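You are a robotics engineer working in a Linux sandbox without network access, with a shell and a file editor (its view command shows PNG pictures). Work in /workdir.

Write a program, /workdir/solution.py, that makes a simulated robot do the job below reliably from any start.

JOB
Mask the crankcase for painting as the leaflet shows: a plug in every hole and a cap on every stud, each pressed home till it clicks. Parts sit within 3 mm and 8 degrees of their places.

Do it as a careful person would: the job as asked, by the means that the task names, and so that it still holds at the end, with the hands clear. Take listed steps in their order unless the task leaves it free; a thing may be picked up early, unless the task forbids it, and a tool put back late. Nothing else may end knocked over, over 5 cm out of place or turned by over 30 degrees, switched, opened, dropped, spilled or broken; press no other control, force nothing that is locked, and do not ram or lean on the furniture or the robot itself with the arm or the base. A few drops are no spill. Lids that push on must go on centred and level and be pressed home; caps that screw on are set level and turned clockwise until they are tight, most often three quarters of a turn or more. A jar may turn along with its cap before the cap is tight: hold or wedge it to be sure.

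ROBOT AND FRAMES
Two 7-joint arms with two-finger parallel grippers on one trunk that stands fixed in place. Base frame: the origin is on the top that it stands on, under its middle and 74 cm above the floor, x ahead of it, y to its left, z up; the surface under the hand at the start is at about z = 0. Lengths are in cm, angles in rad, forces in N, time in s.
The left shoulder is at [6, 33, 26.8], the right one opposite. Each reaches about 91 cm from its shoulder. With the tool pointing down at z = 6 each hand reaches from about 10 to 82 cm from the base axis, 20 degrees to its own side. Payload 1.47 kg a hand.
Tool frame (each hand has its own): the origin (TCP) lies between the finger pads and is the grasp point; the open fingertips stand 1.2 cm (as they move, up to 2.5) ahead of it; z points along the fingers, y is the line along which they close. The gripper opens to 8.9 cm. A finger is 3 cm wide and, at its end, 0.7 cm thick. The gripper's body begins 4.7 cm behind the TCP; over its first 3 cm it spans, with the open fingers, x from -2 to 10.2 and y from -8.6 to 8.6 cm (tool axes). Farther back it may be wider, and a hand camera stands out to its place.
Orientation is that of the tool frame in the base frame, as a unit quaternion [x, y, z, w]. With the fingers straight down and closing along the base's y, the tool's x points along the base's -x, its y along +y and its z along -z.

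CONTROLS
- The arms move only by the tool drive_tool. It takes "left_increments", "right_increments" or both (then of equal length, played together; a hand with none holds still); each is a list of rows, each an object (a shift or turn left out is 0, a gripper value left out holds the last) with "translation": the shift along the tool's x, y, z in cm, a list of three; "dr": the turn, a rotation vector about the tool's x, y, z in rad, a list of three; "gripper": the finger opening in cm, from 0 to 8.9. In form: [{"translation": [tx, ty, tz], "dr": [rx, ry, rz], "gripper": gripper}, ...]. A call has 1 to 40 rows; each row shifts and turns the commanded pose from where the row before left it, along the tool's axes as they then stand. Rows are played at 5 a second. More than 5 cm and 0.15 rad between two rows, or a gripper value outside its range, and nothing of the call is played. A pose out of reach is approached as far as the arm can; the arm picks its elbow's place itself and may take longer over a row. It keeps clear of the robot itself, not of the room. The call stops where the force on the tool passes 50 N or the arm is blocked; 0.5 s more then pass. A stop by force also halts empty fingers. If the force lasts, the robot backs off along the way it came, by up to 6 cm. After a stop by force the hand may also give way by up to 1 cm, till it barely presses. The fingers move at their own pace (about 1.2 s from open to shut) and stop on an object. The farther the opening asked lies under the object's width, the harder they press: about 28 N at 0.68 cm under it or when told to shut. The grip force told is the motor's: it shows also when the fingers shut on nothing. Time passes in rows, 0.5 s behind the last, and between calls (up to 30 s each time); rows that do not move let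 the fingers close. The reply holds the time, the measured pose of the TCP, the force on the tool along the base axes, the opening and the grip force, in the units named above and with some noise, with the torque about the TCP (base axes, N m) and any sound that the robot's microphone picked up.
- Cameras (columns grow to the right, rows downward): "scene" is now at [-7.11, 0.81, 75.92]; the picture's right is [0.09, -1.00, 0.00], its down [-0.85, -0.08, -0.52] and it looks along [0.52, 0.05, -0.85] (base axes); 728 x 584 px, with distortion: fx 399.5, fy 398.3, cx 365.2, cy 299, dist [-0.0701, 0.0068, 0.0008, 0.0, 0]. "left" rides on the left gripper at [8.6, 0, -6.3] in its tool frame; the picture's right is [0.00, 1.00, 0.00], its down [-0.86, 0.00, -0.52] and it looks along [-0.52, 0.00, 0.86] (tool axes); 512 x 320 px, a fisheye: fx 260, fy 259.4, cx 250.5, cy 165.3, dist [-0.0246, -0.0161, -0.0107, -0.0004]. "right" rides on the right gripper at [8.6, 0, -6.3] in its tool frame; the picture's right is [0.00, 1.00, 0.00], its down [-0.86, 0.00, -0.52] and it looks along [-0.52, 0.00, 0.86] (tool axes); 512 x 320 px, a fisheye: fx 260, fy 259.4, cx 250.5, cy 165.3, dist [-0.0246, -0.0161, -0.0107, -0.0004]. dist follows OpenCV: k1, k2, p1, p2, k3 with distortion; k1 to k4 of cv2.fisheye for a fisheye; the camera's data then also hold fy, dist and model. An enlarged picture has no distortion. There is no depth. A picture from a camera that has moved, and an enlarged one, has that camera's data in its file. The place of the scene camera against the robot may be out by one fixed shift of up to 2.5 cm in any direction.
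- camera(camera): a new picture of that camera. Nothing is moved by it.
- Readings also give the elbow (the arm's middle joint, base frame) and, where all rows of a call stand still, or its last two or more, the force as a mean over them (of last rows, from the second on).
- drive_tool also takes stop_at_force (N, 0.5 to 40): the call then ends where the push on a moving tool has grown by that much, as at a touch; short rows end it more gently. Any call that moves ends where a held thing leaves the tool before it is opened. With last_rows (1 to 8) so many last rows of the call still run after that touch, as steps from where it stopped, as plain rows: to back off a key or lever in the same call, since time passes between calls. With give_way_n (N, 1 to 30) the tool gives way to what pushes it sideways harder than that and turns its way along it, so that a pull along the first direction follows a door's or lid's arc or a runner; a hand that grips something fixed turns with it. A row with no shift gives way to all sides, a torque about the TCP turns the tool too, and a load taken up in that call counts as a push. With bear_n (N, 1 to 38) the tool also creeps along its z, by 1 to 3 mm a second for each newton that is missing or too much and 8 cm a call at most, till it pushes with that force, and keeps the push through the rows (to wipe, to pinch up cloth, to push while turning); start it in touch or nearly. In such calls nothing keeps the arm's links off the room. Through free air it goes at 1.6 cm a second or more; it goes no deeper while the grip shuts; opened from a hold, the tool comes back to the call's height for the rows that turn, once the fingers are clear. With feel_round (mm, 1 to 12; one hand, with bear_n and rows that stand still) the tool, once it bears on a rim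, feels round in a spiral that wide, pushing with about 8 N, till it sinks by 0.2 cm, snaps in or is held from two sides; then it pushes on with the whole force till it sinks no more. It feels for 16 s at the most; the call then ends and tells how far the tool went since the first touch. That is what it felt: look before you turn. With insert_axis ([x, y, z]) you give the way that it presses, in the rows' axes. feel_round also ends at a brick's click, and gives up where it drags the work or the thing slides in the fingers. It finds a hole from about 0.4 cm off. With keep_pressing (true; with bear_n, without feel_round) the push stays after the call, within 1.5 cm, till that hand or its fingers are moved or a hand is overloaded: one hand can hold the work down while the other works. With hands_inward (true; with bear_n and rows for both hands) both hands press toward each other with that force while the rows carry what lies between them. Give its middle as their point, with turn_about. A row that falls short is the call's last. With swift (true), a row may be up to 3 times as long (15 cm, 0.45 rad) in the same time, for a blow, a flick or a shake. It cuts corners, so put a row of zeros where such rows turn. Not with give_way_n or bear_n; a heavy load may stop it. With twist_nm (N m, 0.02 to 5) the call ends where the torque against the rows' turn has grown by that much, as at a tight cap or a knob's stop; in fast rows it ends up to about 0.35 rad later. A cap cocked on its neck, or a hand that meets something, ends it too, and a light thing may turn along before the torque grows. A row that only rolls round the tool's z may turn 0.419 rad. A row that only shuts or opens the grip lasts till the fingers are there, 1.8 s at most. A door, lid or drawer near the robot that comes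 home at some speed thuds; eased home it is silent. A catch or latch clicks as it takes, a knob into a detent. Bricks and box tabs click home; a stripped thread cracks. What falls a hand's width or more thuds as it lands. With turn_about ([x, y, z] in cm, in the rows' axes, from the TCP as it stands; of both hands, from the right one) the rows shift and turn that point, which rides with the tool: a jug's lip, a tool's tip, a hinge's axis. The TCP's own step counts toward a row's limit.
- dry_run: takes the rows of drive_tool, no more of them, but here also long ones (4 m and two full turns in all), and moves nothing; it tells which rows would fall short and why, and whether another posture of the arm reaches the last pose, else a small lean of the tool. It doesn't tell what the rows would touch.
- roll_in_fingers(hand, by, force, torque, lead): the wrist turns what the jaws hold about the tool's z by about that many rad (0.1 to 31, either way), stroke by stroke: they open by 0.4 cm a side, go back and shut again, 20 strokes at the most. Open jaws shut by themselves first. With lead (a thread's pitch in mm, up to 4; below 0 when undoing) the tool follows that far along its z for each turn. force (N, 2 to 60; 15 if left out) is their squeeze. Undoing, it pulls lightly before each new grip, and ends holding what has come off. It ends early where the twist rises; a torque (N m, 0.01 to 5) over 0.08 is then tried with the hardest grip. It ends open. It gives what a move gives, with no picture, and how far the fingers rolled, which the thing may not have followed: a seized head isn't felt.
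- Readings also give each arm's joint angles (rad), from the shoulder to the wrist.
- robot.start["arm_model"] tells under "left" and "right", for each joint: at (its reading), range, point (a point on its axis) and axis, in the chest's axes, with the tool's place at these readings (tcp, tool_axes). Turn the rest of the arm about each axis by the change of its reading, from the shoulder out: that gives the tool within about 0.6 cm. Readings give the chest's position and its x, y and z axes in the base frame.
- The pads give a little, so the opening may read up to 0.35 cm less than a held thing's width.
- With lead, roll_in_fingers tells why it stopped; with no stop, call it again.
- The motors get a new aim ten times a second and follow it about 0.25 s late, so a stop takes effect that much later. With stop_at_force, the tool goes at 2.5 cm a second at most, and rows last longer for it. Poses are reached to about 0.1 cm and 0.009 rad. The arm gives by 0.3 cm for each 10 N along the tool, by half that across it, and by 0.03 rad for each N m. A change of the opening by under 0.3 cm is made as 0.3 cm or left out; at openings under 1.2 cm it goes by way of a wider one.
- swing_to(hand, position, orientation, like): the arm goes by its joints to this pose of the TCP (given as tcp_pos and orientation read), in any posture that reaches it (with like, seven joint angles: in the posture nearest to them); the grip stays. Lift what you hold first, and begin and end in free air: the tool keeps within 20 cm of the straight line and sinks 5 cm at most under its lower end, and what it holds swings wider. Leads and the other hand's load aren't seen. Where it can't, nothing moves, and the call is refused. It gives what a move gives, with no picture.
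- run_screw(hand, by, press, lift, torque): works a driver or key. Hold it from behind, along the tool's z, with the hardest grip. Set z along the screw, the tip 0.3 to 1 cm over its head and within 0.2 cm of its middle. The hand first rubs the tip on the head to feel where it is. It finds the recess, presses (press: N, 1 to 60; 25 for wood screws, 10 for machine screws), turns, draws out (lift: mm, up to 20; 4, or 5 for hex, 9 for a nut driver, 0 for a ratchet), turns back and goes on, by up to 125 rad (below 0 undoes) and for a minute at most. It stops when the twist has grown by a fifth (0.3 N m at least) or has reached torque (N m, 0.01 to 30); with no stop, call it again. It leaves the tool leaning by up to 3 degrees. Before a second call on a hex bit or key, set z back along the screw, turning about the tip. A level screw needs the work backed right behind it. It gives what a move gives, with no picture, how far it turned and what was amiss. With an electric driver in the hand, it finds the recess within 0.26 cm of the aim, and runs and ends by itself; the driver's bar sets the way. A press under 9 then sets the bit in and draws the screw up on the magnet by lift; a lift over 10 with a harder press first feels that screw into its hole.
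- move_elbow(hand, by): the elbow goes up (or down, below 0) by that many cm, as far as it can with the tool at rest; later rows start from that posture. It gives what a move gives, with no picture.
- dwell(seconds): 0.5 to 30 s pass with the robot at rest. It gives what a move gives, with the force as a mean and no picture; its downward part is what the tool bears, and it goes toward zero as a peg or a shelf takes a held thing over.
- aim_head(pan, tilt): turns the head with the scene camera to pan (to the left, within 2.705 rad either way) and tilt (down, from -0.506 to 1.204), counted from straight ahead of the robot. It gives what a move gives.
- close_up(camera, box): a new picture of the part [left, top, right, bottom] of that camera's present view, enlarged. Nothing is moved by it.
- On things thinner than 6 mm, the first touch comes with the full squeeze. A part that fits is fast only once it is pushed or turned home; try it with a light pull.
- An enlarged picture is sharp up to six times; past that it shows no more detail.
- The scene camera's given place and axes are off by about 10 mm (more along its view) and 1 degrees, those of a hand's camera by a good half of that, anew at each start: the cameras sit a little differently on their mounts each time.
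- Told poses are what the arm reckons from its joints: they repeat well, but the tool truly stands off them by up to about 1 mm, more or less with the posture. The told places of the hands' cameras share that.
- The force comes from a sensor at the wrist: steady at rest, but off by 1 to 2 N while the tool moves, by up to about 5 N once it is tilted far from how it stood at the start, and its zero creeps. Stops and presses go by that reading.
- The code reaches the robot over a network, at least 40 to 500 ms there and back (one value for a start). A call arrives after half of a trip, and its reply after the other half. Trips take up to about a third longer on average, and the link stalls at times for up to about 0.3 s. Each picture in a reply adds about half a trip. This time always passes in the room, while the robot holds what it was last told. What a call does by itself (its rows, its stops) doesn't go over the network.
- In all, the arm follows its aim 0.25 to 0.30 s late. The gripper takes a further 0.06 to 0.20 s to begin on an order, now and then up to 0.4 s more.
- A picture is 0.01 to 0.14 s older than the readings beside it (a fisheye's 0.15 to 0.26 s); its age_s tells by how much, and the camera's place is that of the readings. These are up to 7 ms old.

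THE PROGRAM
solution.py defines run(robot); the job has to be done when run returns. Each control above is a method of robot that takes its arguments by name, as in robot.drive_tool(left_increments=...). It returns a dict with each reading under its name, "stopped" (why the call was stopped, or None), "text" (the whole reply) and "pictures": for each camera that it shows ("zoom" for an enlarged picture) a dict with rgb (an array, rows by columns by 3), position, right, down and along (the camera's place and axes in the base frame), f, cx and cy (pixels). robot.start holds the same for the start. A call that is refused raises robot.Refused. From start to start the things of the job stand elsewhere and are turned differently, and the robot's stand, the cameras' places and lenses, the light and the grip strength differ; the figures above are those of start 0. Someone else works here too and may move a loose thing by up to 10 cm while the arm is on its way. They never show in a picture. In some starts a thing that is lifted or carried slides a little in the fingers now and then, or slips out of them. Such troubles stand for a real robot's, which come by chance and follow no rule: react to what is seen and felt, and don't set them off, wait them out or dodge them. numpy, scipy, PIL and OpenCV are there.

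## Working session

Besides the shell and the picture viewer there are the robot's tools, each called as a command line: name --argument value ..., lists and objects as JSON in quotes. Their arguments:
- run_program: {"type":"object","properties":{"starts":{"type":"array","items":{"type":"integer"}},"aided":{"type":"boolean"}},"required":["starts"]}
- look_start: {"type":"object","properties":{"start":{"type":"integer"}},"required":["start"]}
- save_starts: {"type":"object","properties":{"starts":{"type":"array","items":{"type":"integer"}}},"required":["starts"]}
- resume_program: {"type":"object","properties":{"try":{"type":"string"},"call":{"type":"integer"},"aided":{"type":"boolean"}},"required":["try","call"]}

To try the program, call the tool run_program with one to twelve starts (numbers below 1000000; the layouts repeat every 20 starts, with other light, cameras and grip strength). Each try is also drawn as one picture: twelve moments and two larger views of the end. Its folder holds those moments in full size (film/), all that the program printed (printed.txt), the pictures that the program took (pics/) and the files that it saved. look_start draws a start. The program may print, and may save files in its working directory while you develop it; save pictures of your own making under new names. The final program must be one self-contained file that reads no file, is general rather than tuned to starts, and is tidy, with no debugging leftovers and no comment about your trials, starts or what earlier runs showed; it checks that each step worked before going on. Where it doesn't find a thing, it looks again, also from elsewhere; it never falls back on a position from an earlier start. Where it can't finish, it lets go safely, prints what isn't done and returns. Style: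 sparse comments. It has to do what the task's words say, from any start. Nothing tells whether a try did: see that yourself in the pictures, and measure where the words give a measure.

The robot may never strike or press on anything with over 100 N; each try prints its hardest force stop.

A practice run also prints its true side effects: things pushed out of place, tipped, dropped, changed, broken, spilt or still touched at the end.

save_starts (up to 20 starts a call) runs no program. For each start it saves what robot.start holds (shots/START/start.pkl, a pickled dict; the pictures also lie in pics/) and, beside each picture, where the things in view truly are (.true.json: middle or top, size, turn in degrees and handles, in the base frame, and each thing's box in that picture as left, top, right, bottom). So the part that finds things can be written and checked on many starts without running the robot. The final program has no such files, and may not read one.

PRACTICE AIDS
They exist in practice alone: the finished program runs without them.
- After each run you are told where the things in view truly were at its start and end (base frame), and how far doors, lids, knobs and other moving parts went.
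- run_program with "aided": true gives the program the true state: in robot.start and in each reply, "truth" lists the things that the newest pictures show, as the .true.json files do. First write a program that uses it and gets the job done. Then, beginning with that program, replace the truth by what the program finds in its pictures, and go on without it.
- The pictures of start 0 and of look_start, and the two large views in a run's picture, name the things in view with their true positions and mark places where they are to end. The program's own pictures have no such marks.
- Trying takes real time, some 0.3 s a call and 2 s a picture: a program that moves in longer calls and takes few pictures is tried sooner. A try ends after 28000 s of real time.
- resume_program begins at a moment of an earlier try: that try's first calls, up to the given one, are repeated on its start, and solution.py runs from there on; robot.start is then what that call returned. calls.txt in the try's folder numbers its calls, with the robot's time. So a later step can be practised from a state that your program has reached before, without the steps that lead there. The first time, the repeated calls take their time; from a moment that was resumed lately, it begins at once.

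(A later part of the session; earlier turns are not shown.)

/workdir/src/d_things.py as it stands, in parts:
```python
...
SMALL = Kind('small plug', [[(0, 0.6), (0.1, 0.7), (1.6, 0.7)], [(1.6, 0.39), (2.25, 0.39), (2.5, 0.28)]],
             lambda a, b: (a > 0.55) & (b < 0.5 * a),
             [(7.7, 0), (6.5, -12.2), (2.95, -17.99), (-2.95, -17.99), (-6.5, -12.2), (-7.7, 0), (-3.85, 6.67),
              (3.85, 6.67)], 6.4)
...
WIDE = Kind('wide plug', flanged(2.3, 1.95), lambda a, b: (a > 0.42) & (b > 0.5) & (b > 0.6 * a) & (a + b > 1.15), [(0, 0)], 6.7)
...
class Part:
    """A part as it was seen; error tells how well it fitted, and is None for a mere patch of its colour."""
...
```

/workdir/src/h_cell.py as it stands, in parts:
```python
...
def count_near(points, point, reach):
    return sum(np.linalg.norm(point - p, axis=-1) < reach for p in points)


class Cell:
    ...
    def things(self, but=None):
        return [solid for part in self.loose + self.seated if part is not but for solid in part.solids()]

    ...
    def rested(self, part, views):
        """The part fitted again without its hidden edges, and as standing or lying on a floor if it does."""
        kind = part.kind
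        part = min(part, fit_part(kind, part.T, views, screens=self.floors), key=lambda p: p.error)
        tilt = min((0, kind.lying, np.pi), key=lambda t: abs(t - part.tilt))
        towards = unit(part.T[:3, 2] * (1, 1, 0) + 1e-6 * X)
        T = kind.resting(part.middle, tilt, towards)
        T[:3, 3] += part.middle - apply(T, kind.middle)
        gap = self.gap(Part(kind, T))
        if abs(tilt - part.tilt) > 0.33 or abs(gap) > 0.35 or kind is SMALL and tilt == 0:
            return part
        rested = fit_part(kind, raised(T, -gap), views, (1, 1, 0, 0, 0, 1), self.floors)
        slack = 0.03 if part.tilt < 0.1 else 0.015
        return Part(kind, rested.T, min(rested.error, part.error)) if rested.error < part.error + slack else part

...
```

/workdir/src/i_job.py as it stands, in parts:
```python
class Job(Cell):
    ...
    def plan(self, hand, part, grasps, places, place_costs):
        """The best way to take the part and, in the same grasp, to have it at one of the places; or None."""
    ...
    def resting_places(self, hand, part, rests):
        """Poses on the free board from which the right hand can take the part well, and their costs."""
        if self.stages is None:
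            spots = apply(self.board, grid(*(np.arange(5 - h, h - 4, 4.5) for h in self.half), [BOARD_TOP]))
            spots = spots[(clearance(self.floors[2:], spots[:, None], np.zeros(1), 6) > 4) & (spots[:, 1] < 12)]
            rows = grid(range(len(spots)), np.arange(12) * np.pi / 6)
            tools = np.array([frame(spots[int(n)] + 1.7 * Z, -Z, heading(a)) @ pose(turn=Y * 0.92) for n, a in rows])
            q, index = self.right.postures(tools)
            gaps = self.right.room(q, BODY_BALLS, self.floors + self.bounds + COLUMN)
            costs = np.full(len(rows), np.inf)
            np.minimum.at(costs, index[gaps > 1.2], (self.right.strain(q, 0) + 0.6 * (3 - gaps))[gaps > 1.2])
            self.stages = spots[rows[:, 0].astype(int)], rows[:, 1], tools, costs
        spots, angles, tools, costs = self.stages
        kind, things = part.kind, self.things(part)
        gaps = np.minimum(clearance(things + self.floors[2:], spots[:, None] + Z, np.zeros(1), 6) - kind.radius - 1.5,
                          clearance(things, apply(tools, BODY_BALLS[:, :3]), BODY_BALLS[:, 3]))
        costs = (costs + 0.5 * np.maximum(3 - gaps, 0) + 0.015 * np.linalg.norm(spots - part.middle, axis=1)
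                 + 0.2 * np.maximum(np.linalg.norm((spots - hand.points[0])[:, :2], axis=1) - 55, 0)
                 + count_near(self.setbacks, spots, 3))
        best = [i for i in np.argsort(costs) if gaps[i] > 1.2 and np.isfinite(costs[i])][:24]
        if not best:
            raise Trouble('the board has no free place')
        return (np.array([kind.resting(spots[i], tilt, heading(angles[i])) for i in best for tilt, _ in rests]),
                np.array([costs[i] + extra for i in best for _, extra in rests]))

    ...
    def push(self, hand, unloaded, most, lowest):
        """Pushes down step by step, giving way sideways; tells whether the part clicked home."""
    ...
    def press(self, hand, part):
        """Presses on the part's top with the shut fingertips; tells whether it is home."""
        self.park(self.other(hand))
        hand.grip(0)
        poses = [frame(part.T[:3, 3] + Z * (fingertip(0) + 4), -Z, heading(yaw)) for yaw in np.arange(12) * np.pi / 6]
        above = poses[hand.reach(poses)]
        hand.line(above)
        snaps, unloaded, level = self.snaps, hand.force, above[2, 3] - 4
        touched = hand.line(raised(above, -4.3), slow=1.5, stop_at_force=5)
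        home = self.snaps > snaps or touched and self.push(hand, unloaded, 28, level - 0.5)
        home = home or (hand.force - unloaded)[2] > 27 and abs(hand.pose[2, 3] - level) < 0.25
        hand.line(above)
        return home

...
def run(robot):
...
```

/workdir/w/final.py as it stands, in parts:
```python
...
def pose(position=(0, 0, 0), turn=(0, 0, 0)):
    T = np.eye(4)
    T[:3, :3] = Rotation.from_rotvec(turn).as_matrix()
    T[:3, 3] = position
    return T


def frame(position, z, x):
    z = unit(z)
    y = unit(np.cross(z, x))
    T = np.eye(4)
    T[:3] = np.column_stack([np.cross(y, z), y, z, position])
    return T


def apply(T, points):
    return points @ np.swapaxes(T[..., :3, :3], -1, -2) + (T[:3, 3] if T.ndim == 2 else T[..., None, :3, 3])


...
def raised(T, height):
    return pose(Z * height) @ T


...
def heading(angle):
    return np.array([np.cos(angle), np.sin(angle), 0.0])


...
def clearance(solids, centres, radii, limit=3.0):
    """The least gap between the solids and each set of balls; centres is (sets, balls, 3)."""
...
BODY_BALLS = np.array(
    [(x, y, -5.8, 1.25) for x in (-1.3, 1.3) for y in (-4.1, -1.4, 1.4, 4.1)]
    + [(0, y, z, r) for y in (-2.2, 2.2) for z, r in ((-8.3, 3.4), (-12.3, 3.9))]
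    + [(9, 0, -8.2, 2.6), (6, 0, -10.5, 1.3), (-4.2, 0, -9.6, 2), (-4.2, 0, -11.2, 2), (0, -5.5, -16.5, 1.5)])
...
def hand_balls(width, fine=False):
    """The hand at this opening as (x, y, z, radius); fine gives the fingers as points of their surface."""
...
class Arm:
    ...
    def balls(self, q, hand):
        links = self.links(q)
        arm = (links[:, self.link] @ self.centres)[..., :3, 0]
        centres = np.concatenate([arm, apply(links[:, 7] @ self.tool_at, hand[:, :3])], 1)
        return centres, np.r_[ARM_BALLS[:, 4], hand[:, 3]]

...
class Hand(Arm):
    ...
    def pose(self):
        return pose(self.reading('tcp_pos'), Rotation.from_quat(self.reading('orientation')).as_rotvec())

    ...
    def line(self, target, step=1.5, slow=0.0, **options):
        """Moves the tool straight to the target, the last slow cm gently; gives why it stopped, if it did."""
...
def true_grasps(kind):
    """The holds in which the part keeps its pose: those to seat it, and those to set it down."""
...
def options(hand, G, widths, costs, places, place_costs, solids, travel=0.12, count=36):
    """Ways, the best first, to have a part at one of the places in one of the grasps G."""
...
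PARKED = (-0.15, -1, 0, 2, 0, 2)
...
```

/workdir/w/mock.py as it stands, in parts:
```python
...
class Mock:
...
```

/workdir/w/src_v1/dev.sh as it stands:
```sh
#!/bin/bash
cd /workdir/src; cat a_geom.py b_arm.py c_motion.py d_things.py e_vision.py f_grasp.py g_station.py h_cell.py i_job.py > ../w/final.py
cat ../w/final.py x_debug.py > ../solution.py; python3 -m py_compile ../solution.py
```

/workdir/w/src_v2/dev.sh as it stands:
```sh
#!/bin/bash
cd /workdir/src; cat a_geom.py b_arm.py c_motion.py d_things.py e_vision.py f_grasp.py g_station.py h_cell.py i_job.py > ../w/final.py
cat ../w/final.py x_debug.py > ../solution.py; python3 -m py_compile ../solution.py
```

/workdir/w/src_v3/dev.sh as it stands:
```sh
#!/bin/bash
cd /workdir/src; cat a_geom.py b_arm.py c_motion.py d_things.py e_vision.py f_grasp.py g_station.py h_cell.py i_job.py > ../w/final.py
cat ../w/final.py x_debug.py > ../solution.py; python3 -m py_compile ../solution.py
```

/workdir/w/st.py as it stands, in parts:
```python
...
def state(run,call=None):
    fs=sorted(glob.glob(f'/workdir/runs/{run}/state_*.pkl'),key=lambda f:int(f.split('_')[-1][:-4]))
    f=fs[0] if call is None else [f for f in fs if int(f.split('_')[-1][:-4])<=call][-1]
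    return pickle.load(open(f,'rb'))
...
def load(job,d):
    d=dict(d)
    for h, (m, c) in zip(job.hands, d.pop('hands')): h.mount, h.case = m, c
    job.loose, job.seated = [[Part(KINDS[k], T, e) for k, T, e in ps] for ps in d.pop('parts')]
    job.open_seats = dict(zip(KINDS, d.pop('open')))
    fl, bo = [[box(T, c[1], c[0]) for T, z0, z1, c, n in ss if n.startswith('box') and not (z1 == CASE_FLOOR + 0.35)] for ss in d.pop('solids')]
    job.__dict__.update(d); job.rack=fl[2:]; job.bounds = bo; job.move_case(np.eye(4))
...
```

```bash
cd /workdir; awk -F'[][ ]' '$2>=497 && $2<=560' runs/024_start55/log.txt | grep "inspect\|TROUBLE\|plan\|survey\|level" | cut -c1-250; grep -A3 "^\[509.*plan" runs/024_start55/log.txt | cut -c1-200; grep -A3 "^\[408.*\(plan\|inspect\)" runs/024_start55/log.txt | cut -c1-200; cat w/mock.py; cd w; cat > t36.py <<'E'
from st import *
from mock import Mock
j=Job(Mock(15)); load(j,state('024_start55',509)); hand=j.right
for h in j.hands: j.state={**j.state,f'{h.side}_joint angles':[*PARKED,0]}
mid=np.array([38.16,-28.63,1.9]); az=np.radians(-30)
part=Part(SMALL,frame(mid,heading(az),Z)@pose(-SMALL.middle),0.01)
j.loose=[p for p in j.loose if np.linalg.norm(p.middle-mid)>2]+[part]
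print([(p.kind.name,p.middle) for p in j.loose]); print(j.open_seats[SMALL], j.case[:3,3])
g,_=true_grasps(SMALL)
solids=j.solids(part)
T = frame(part.T[:3, 3], part.T[:3, 2], Z + 0.01 * X)
picks=options(hand,g.G,g.width,g.cost+g.later,T[None],np.zeros(1),solids)
print(len(picks),[(round(p.cost,2),p.grasp) for p in picks[:12]])
seats = np.array([hand.case @ frame((*seat, SMALL.seat_height), -Z, X) for seat in j.open_seats[SMALL]])
print(j.plan(hand,part,g,seats,np.zeros(len(seats))))
st=j.stages; c=st[3]; order=np.argsort(c)[:30]; print(np.c_[st[0][order,:2],np.degrees(st[1][order]),c[order]])
places,costs=j.resting_places(hand,part,SMALL.rests); print(np.c_[places[::2,:2,3],np.degrees(np.arctan2(places[::2,1,2],places[::2,0,2])),costs[::2]])
E
python3 t36.py
```

```text
[497 374] fill_one TROUBLE the small plug does not lie as it should
[502 377] survey 0.3s st(27.5,-27.8) st(26.3,-18.3) st(44.8,-12.0) wi(42.6,-37.3) st(50.7,-31.0) sm(38.5,33.8) la(30.7,-35.9) sm(39.6,26.6) la(39.7,-20.8) sm(37.8,-28.5) me(47.6,32.2) me(33.5,32.9) sm(28.1,22.5)
[509 384] inspect right [ 37.82 -28.47   2.1 ] 0.8s small plug [ 38.16 -28.63   1.9 ] tilt 90 az -30 e 0.011
[509 384] plan  0.0s none
[509 384] plan  0.4s 
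[535 404] inspect right [ 33.73 -19.58   2.03] 1.5s small plug [ 33.76 -19.54   1.9 ] tilt 90 az 90 e 0.011 
[535 405] plan  0.4s 
[547 414] insert level [30.85 10.84  7.02]
[509 384] plan  0.0s none
[509 384] plan  0.4s 
      cost 1.01 ang 105 G [-0.31  0.    2.43] w 1.4/2.6 tool [ 37.88 -28.45   4.17] z [-0.23  0.13 -0.97] q [-0.19 -0.08  0.25  2.56  0.2   0.9   0.44] 
      cost 4.02 ang 105 G [-0.31  0.    2.43] w 1.4/2.6 tool [ 33.73 -19.9    4.17] z [-0.   -0.26 -0.97] q [ 0.32 -0.19  0.25  2.69 -0.24  0.8  -0.82]
[510 385]   drive r 2 {} [ 40.3  -25.91  11.9 ] F [-0.1 -0.5  0.1] w 2.65 0.0  
[408 313] inspect right [ 38.17 -28.6    1.89] 1.2s small plug [ 38.23 -28.6    1.9 ] tilt 90 az -30 e 0.01 
      large plug [ 39.62 -20.83   2.6 ] tilt 0 az 0 e 0.028 
      stud cap [ 44.96 -11.96   2.04] tilt 91 az 164 e 0.011
[408 313] plan  0.0s none
[408 314] plan  0.6s 
      cost 0.92 ang 105 G [-0.31  0.    2.43] w 1.4/2.6 tool [ 37.96 -28.43   4.17] z [-0.23  0.13 -0.97] q [-0.19 -0.08  0.25  2.55  0.21  0.9   0.44] 
      cost 3.95 ang 105 G [-0.31  0.    2.43] w 1.4/2.6 tool [ 37.94 -28.42   4.17] z [-0.22  0.13 -0.97] q [-0.19 -0.08  0.25  2.56  0.21  0.9   0.43]
[409 314]   drive r 2 {} [ 38.43 -28.47   9.94] F [ 0.4 -0.4 -0.2] w 2.6 0.1  
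import sys,pickle,time
sys.path.insert(0,'/workdir/w')
from final import *
np.set_printoptions(precision=2,suppress=True,linewidth=220)
class Mock:
    class Refused(Exception): pass
    def __init__(s,n):
        s.start=pickle.load(open(f'/workdir/shots/{n}/start.pkl','rb')); s.s=dict(s.start); s.n=0
    def camera(s,camera): return s.start
    def swing_to(s,hand,position,orientation,like):
        s.n+=1; s.s=dict(s.s); s.s.update({hand+'_tcp_pos':position,hand+'_orientation':orientation,hand+'_joint angles':like}); return s.s
[('stud cap', array([ 27.48, -27.79,   2.1 ])), ('stud cap', array([ 26.3, -18.3,   2.1])), ('stud cap', array([ 44.84, -11.95,   2.1 ])), ('wide plug', array([ 42.63, -37.31,   2.1 ])), ('stud cap', array([ 50.68, -31.05,   0.9 ])), ('small plug', array([38.48, 33.76,  2.1 ])), ('large plug', array([ 30.69, -35.92,   2.1 ])), ('small plug', array([39.58, 26.58,  2.1 ])), ('large plug', array([ 39.72, -20.84,   2.1 ])), ('medium plug', array([47.57, 32.22,  2.1 ])), ('medium plug', array([33.47, 32.87,  2.1 ])), ('small plug', array([28.05, 22.51,  3.1 ])), ('small plug', array([ 38.16, -28.63,   1.9 ]))]
[array([  6.5, -12.2]), array([ -6.5, -12.2]), array([-7.7,  0. ]), array([-3.85,  6.67])] [32.53  3.59  0.  ]
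0 []
NoneTraceback (most recent call last):
  File "/workdir/w/t36.py", line 16, in <module>
    st=j.stages; c=st[3]; order=np.argsort(c)[:30]; print(np.c_[st[0][order,:2],np.degrees(st[1][order]),c[order]])
                   ~~^^^
TypeError: 'NoneType' object is not subscriptable
```

```bash
cd /workdir/w; python3 t28.py | tail -1; cd ../src; python3 - <<'E'
def sub(f,a,b):
    s=open(f).read(); assert s.count(a)==1,(f,a,s.count(a)); open(f,'w').write(s.replace(a,b))
sub('i_job.py',"""        kind, things = part.kind, self.things(part)
""","""        kind, things, balls = part.kind, self.things(part), hand_balls(2.6)
""")
sub('i_job.py',"clearance(things, apply(tools, BODY_BALLS[:, :3]), BODY_BALLS[:, 3]))","clearance(things, apply(tools, balls[:, :3]), balls[:, 3]) + 0.5)")
sub('i_job.py',"+ count_near(self.setbacks, spots, 3))","+ 2 * count_near(self.setbacks, spots, 3))")
sub('i_job.py',"""        touched = hand.line(raised(above, -4.3), slow=1.5, stop_at_force=5)
        home = self.snaps > snaps or touched and self.push(hand, unloaded, 28, level - 0.5)
""","""        hand.line(raised(above, -4.3), slow=1.5, stop_at_force=5)
        home = self.snaps > snaps or self.push(hand, unloaded, 28, level - 0.5)
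""")
sub('h_cell.py',"slack = 0.03 if part.tilt < 0.1 else 0.015","slack = 0.03 if abs(tilt - part.tilt) < 0.1 else 0.015")
E
./dev.sh; cd ../w; python3 t28.py | tail -12; cat > t37.py <<'E'
from st import *
from mock import Mock
from multiprocessing import Pool
def go(run):
    n=int(run.split('start')[1]); j=Job(Mock(n%20)); load(j,state(run))
    for h in j.hands: j.state={**j.state,f'{h.side}_joint angles':[*PARKED,0]}
    out=[]
    for kind in (SMALL,WIDE):
        part=[p for p in j.loose if p.kind is kind][0]
        for hand in j.hands:
            places,costs=j.resting_places(hand,part,kind.rests[:1]); out.append((len(costs),round(float(costs.min()),1)))
    part=[p for p in j.loose if p.kind is SMALL][0]
    places,costs=j.resting_places(j.left,part,SMALL.rests[:1]); g,_=true_grasps(SMALL); ok=[]
    for T in places[:10]:
        ok.append(int(bool(options(j.right,g.G,g.width,g.cost+g.later,frame(T[:3,3],T[:3,2],Z+.01*X)[None],np.zeros(1),j.solids(part)))))
    return run,out,ok
for r in Pool(6).map(go,[d.split('/')[-1] for d in sorted(glob.glob('/workdir/runs/02[14]_start*'))],1): print(*r)
E
python3 t37.py
```

```text
176 old e 0.02009090909090909 new 0.014092715945156627 old d 0.08476347029011295 new 0.08183772233685906
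017_start12 254 small plug 0.04 0.032 0.023 0.164 0.168 90 90.0 90
017_start12 324 small plug 0.013 0.013 0.013 0.213 0.179 91 90.0 90
017_start12 400 small plug 0.022 0.02 0.02 0.16 0.163 90 90.0 90
017_start12 749 small plug 0.018 0.007 0.007 0.152 0.151 180 180.0 180
017_start12 1281 small plug 0.02 0.008 0.008 0.148 0.153 180 180.0 180
017_start4 478 medium plug 0.029 0.029 0.029 0.156 0.09 3 0.0 3
017_start4 554 large plug 0.012 0.012 0.012 0.157 0.102 2 0.0 0
017_start10 122 small plug 0.019 0.018 0.018 0.18 0.06 105 90.0 90
017_start10 467 small plug 0.043 0.041 0.041 0.041 0.045 90 90.0 90
017_start19 419 small plug 0.012 0.011 0.011 0.18 0.124 90 90.0 90
017_start19 584 medium plug 0.011 0.011 0.011 0.156 0.085 0 0.0 0
176 old e 0.02009090909090909 new 0.014092715945156627 old d 0.08476347029011295 new 0.078453924499498
021_start20 [(10, 1.8), (10, 2.3), (7, 1.5), (7, 2.2)] [1, 0, 0, 1, 1, 1, 1, 1, 1, 0]
021_start21 [(22, 1.9), (22, 3.2), (21, 1.6), (21, 3.3)] [1, 1, 1, 1, 1, 1, 1, 1, 1, 1]
021_start22 [(22, 1.9), (22, 3.1), (22, 1.6), (22, 2.9)] [1, 1, 1, 1, 1, 1, 1, 1, 1, 1]
021_start23 [(24, 1.9), (24, 2.7), (24, 1.5), (24, 2.7)] [1, 1, 1, 1, 1, 1, 1, 1, 1, 1]
021_start24 [(24, 1.8), (24, 1.8), (24, 1.2), (24, 2.6)] [1, 1, 0, 1, 1, 1, 1, 1, 1, 1]
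021_start25 [(2, 3.1), (2, 4.0), (5, 1.3), (5, 3.6)] [1, 1]
021_start26 [(24, 2.0), (24, 2.2), (24, 1.7), (24, 2.2)] [1, 0, 0, 1, 1, 1, 1, 1, 1, 1]
021_start27 [(18, 2.1), (18, 2.1), (18, 2.0), (18, 2.3)] [1, 1, 1, 1, 1, 1, 1, 0, 1, 1]
021_start29 [(18, 1.4), (18, 1.4), (15, 1.5), (15, 2.9)] [1, 1, 1, 1, 1, 1, 0, 1, 1, 0]
021_start32 [(6, 2.2), (6, 2.2), (18, 1.6), (18, 2.3)] [1, 1, 1, 1, 1, 1]
021_start35 [(2, 3.0), (2, 4.6), (17, 1.4), (17, 4.0)] [1, 1]
021_start38 [(24, 1.7), (24, 1.9), (24, 1.3), (24, 2.0)] [1, 1, 1, 1, 1, 1, 0, 1, 1, 1]
024_start28 [(8, 1.5), (8, 1.5), (24, 1.3), (24, 2.6)] [1, 1, 1, 1, 1, 1, 0, 1]
024_start30 [(17, 1.6), (17, 2.8), (22, 1.5), (22, 3.3)] [1, 1, 1, 1, 1, 1, 1, 1, 1, 1]
024_start31 [(9, 2.2), (9, 2.6), (24, 1.3), (24, 2.6)] [1, 1, 1, 1, 1, 0, 1, 1, 0]
024_start33 [(7, 2.0), (7, 2.0), (11, 1.6), (11, 2.7)] [1, 1, 0, 1, 1, 1, 1]
024_start34 [(24, 1.7), (24, 1.7), (24, 1.3), (24, 2.6)] [1, 1, 1, 0, 1, 1, 1, 1, 1, 1]
024_start36 [(24, 2.1), (24, 2.1), (24, 1.4), (24, 2.9)] [1, 1, 1, 1, 1, 1, 1, 1, 1, 0]
024_start37 [(24, 2.0), (24, 2.0), (23, 1.9), (23, 2.4)] [1, 1, 1, 1, 1, 1, 1, 1, 1, 0]
024_start39 [(14, 1.8), (14, 1.8), (14, 2.1), (14, 2.6)] [1, 1, 0, 1, 1, 1, 1, 1, 1, 1]
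024_start41 [(22, 1.9), (22, 3.2), (21, 1.6), (21, 3.3)] [1, 1, 1, 1, 1, 1, 1, 1, 1, 1]
024_start52 [(5, 2.2), (5, 2.2), (18, 1.6), (18, 2.3)] [1, 1, 1, 1, 1]
024_start55 [(2, 3.1), (2, 4.7), (16, 1.3), (16, 4.1)] [1, 1]
024_start62 [(22, 1.9), (22, 3.1), (22, 1.6), (22, 2.9)] [1, 1, 1, 1, 1, 1, 1, 1, 1, 1]
```

```bash
cd /workdir/src; python3 - <<'E'
s=open('i_job.py').read()
a=s.index("        kind, things, balls = part.kind"); b=s.index("        if not best:")
s=s[:a]+"""        kind, solids, balls = part.kind, self.things(part) + self.floors[2:], hand_balls(2.6)
        gaps = clearance(solids, spots[:, None] + Z, np.zeros(1), 6) - kind.radius - 1.5
        room = clearance(solids, apply(tools, balls[:, :3]), balls[:, 3]) + 0.5
        costs = (costs + 0.5 * np.maximum(3 - np.minimum(gaps, room), 0) + 4 * (room < 1.2)
                 + 0.015 * np.linalg.norm(spots - part.middle, axis=1) + 2 * count_near(self.setbacks, spots, 3)
                 + 0.2 * np.maximum(np.linalg.norm((spots - hand.points[0])[:, :2], axis=1) - 55, 0))
        best = [i for i in np.argsort(costs) if gaps[i] > 1 and np.isfinite(costs[i])][:24]
"""+s[b:]
open('i_job.py','w').write(s)
E
./dev.sh; cd ../w; python3 t37.py; awk 'length>120 {print FILENAME": "FNR": "length}' ../src/[a-i]_*.py
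```

```text
021_start20 [(24, 1.8), (24, 2.6), (24, 1.5), (24, 2.2)] [1, 1, 1, 0, 0, 1, 1, 1, 0, 0]
021_start21 [(24, 1.9), (24, 3.5), (24, 1.6), (24, 3.3)] [1, 1, 1, 1, 1, 1, 1, 1, 1, 1]
021_start22 [(24, 1.9), (24, 3.3), (24, 1.6), (24, 3.1)] [1, 1, 1, 1, 1, 1, 1, 1, 1, 1]
021_start23 [(24, 1.9), (24, 3.1), (24, 1.5), (24, 2.7)] [1, 1, 1, 1, 1, 1, 1, 1, 1, 1]
021_start24 [(24, 1.8), (24, 2.2), (24, 1.2), (24, 2.7)] [1, 1, 1, 1, 1, 1, 0, 1, 1, 1]
021_start25 [(24, 3.1), (24, 4.0), (24, 1.3), (24, 3.6)] [1, 1, 1, 1, 1, 1, 1, 0, 0, 1]
021_start26 [(24, 2.0), (24, 2.5), (24, 1.7), (24, 2.2)] [1, 1, 1, 1, 1, 1, 1, 1, 1, 1]
021_start27 [(24, 2.3), (24, 2.6), (24, 2.0), (24, 2.4)] [1, 1, 1, 1, 1, 1, 1, 0, 1, 0]
021_start29 [(24, 1.7), (24, 1.7), (24, 1.5), (24, 2.9)] [1, 1, 1, 1, 1, 1, 0, 1, 1, 1]
021_start32 [(24, 2.5), (24, 2.5), (24, 1.6), (24, 2.3)] [1, 1, 1, 1, 1, 1, 1, 1, 1, 1]
021_start35 [(24, 3.0), (24, 4.6), (24, 1.4), (24, 4.0)] [1, 1, 1, 1, 1, 1, 1, 1, 0, 0]
021_start38 [(24, 1.7), (24, 3.1), (24, 1.3), (24, 2.1)] [1, 1, 1, 1, 1, 0, 1, 1, 1, 1]
024_start28 [(24, 1.8), (24, 1.8), (24, 1.3), (24, 2.6)] [1, 1, 1, 1, 1, 0, 1, 1, 1, 1]
024_start30 [(24, 1.7), (24, 3.1), (24, 1.5), (24, 3.3)] [1, 1, 1, 1, 1, 1, 1, 1, 1, 1]
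024_start31 [(24, 2.2), (24, 2.8), (24, 1.3), (24, 2.7)] [1, 1, 1, 1, 1, 0, 1, 1, 0, 1]
024_start33 [(24, 2.3), (24, 2.3), (24, 1.6), (24, 2.7)] [1, 1, 1, 0, 1, 1, 1, 1, 1, 1]
024_start34 [(24, 2.1), (24, 2.1), (24, 1.3), (24, 2.7)] [1, 1, 1, 1, 0, 1, 1, 1, 1, 1]
024_start36 [(24, 2.2), (24, 4.1), (24, 1.4), (24, 3.4)] [1, 1, 1, 1, 1, 1, 1, 1, 1, 1]
024_start37 [(24, 2.1), (24, 2.6), (24, 1.9), (24, 2.4)] [1, 1, 1, 1, 1, 1, 1, 1, 1, 0]
024_start39 [(24, 2.2), (24, 2.2), (24, 2.1), (24, 2.6)] [1, 1, 1, 1, 0, 1, 1, 1, 1, 1]
024_start41 [(24, 1.9), (24, 3.5), (24, 1.6), (24, 3.3)] [1, 1, 1, 1, 1, 1, 1, 1, 1, 1]
024_start52 [(24, 2.4), (24, 2.4), (24, 1.6), (24, 2.3)] [1, 1, 1, 1, 1, 1, 1, 1, 1, 1]
024_start55 [(24, 3.1), (24, 4.7), (24, 1.3), (24, 4.1)] [1, 1, 0, 1, 1, 1, 1, 1, 0, 1]
024_start62 [(24, 1.9), (24, 3.3), (24, 1.6), (24, 3.1)] [1, 1, 1, 1, 1, 1, 1, 1, 1, 1]
../src/c_motion.py: 167: 122
../src/d_things.py: 12: 124
../src/d_things.py: 13: 123
../src/d_things.py: 36: 121
../src/d_things.py: 42: 124
../src/d_things.py: 43: 129
../src/d_things.py: 64: 123
../src/e_vision.py: 129: 124
../src/e_vision.py: 148: 122
../src/e_vision.py: 208: 122
../src/f_grasp.py: 27: 126
../src/f_grasp.py: 36: 123
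../src/f_grasp.py: 51: 127
../src/f_grasp.py: 65: 124
../src/f_grasp.py: 77: 128
../src/f_grasp.py: 156: 121
../src/h_cell.py: 91: 126
../src/h_cell.py: 195: 126
../src/h_cell.py: 264: 122
../src/i_job.py: 82: 128
../src/i_job.py: 90: 124
../src/i_job.py: 95: 124
../src/i_job.py: 98: 125
```

```bash
cd /workdir; ls; cat src/dev.sh; wc -l src/*.py; awk 'length>120 {print FILENAME": "FNR": "length}' /workdir/src/[a-i]_*.py
```

```text
__pycache__
pics
runs
shots
solution.py
src
start0
w
#!/bin/bash
cd /workdir/src; cat a_geom.py b_arm.py c_motion.py d_things.py e_vision.py f_grasp.py g_station.py h_cell.py i_job.py > ../w/final.py
cat ../w/final.py x_debug.py > ../solution.py; python3 -m py_compile ../solution.py
  107 src/a_geom.py
  104 src/b_arm.py
  186 src/c_motion.py
   93 src/d_things.py
  295 src/e_vision.py
  160 src/f_grasp.py
   44 src/g_station.py
  271 src/h_cell.py
  307 src/i_job.py
   21 src/x1.py
   10 src/x2.py
   38 src/x3.py
   26 src/x_base.py
  113 src/x_debug.py
 1775 total
/workdir/src/c_motion.py: 167: 122
/workdir/src/d_things.py: 12: 124
/workdir/src/d_things.py: 13: 123
/workdir/src/d_things.py: 36: 121
/workdir/src/d_things.py: 42: 124
/workdir/src/d_things.py: 43: 129
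/workdir/src/d_things.py: 64: 123
/workdir/src/e_vision.py: 129: 124
/workdir/src/e_vision.py: 148: 122
/workdir/src/e_vision.py: 208: 122
/workdir/src/f_grasp.py: 27: 126
/workdir/src/f_grasp.py: 36: 123
/workdir/src/f_grasp.py: 51: 127
/workdir/src/f_grasp.py: 65: 124
/workdir/src/f_grasp.py: 77: 128
/workdir/src/f_grasp.py: 156: 121
/workdir/src/h_cell.py: 91: 126
/workdir/src/h_cell.py: 195: 126
/workdir/src/h_cell.py: 264: 122
/workdir/src/i_job.py: 82: 128
/workdir/src/i_job.py: 90: 124
/workdir/src/i_job.py: 95: 124
/workdir/src/i_job.py: 98: 125
```

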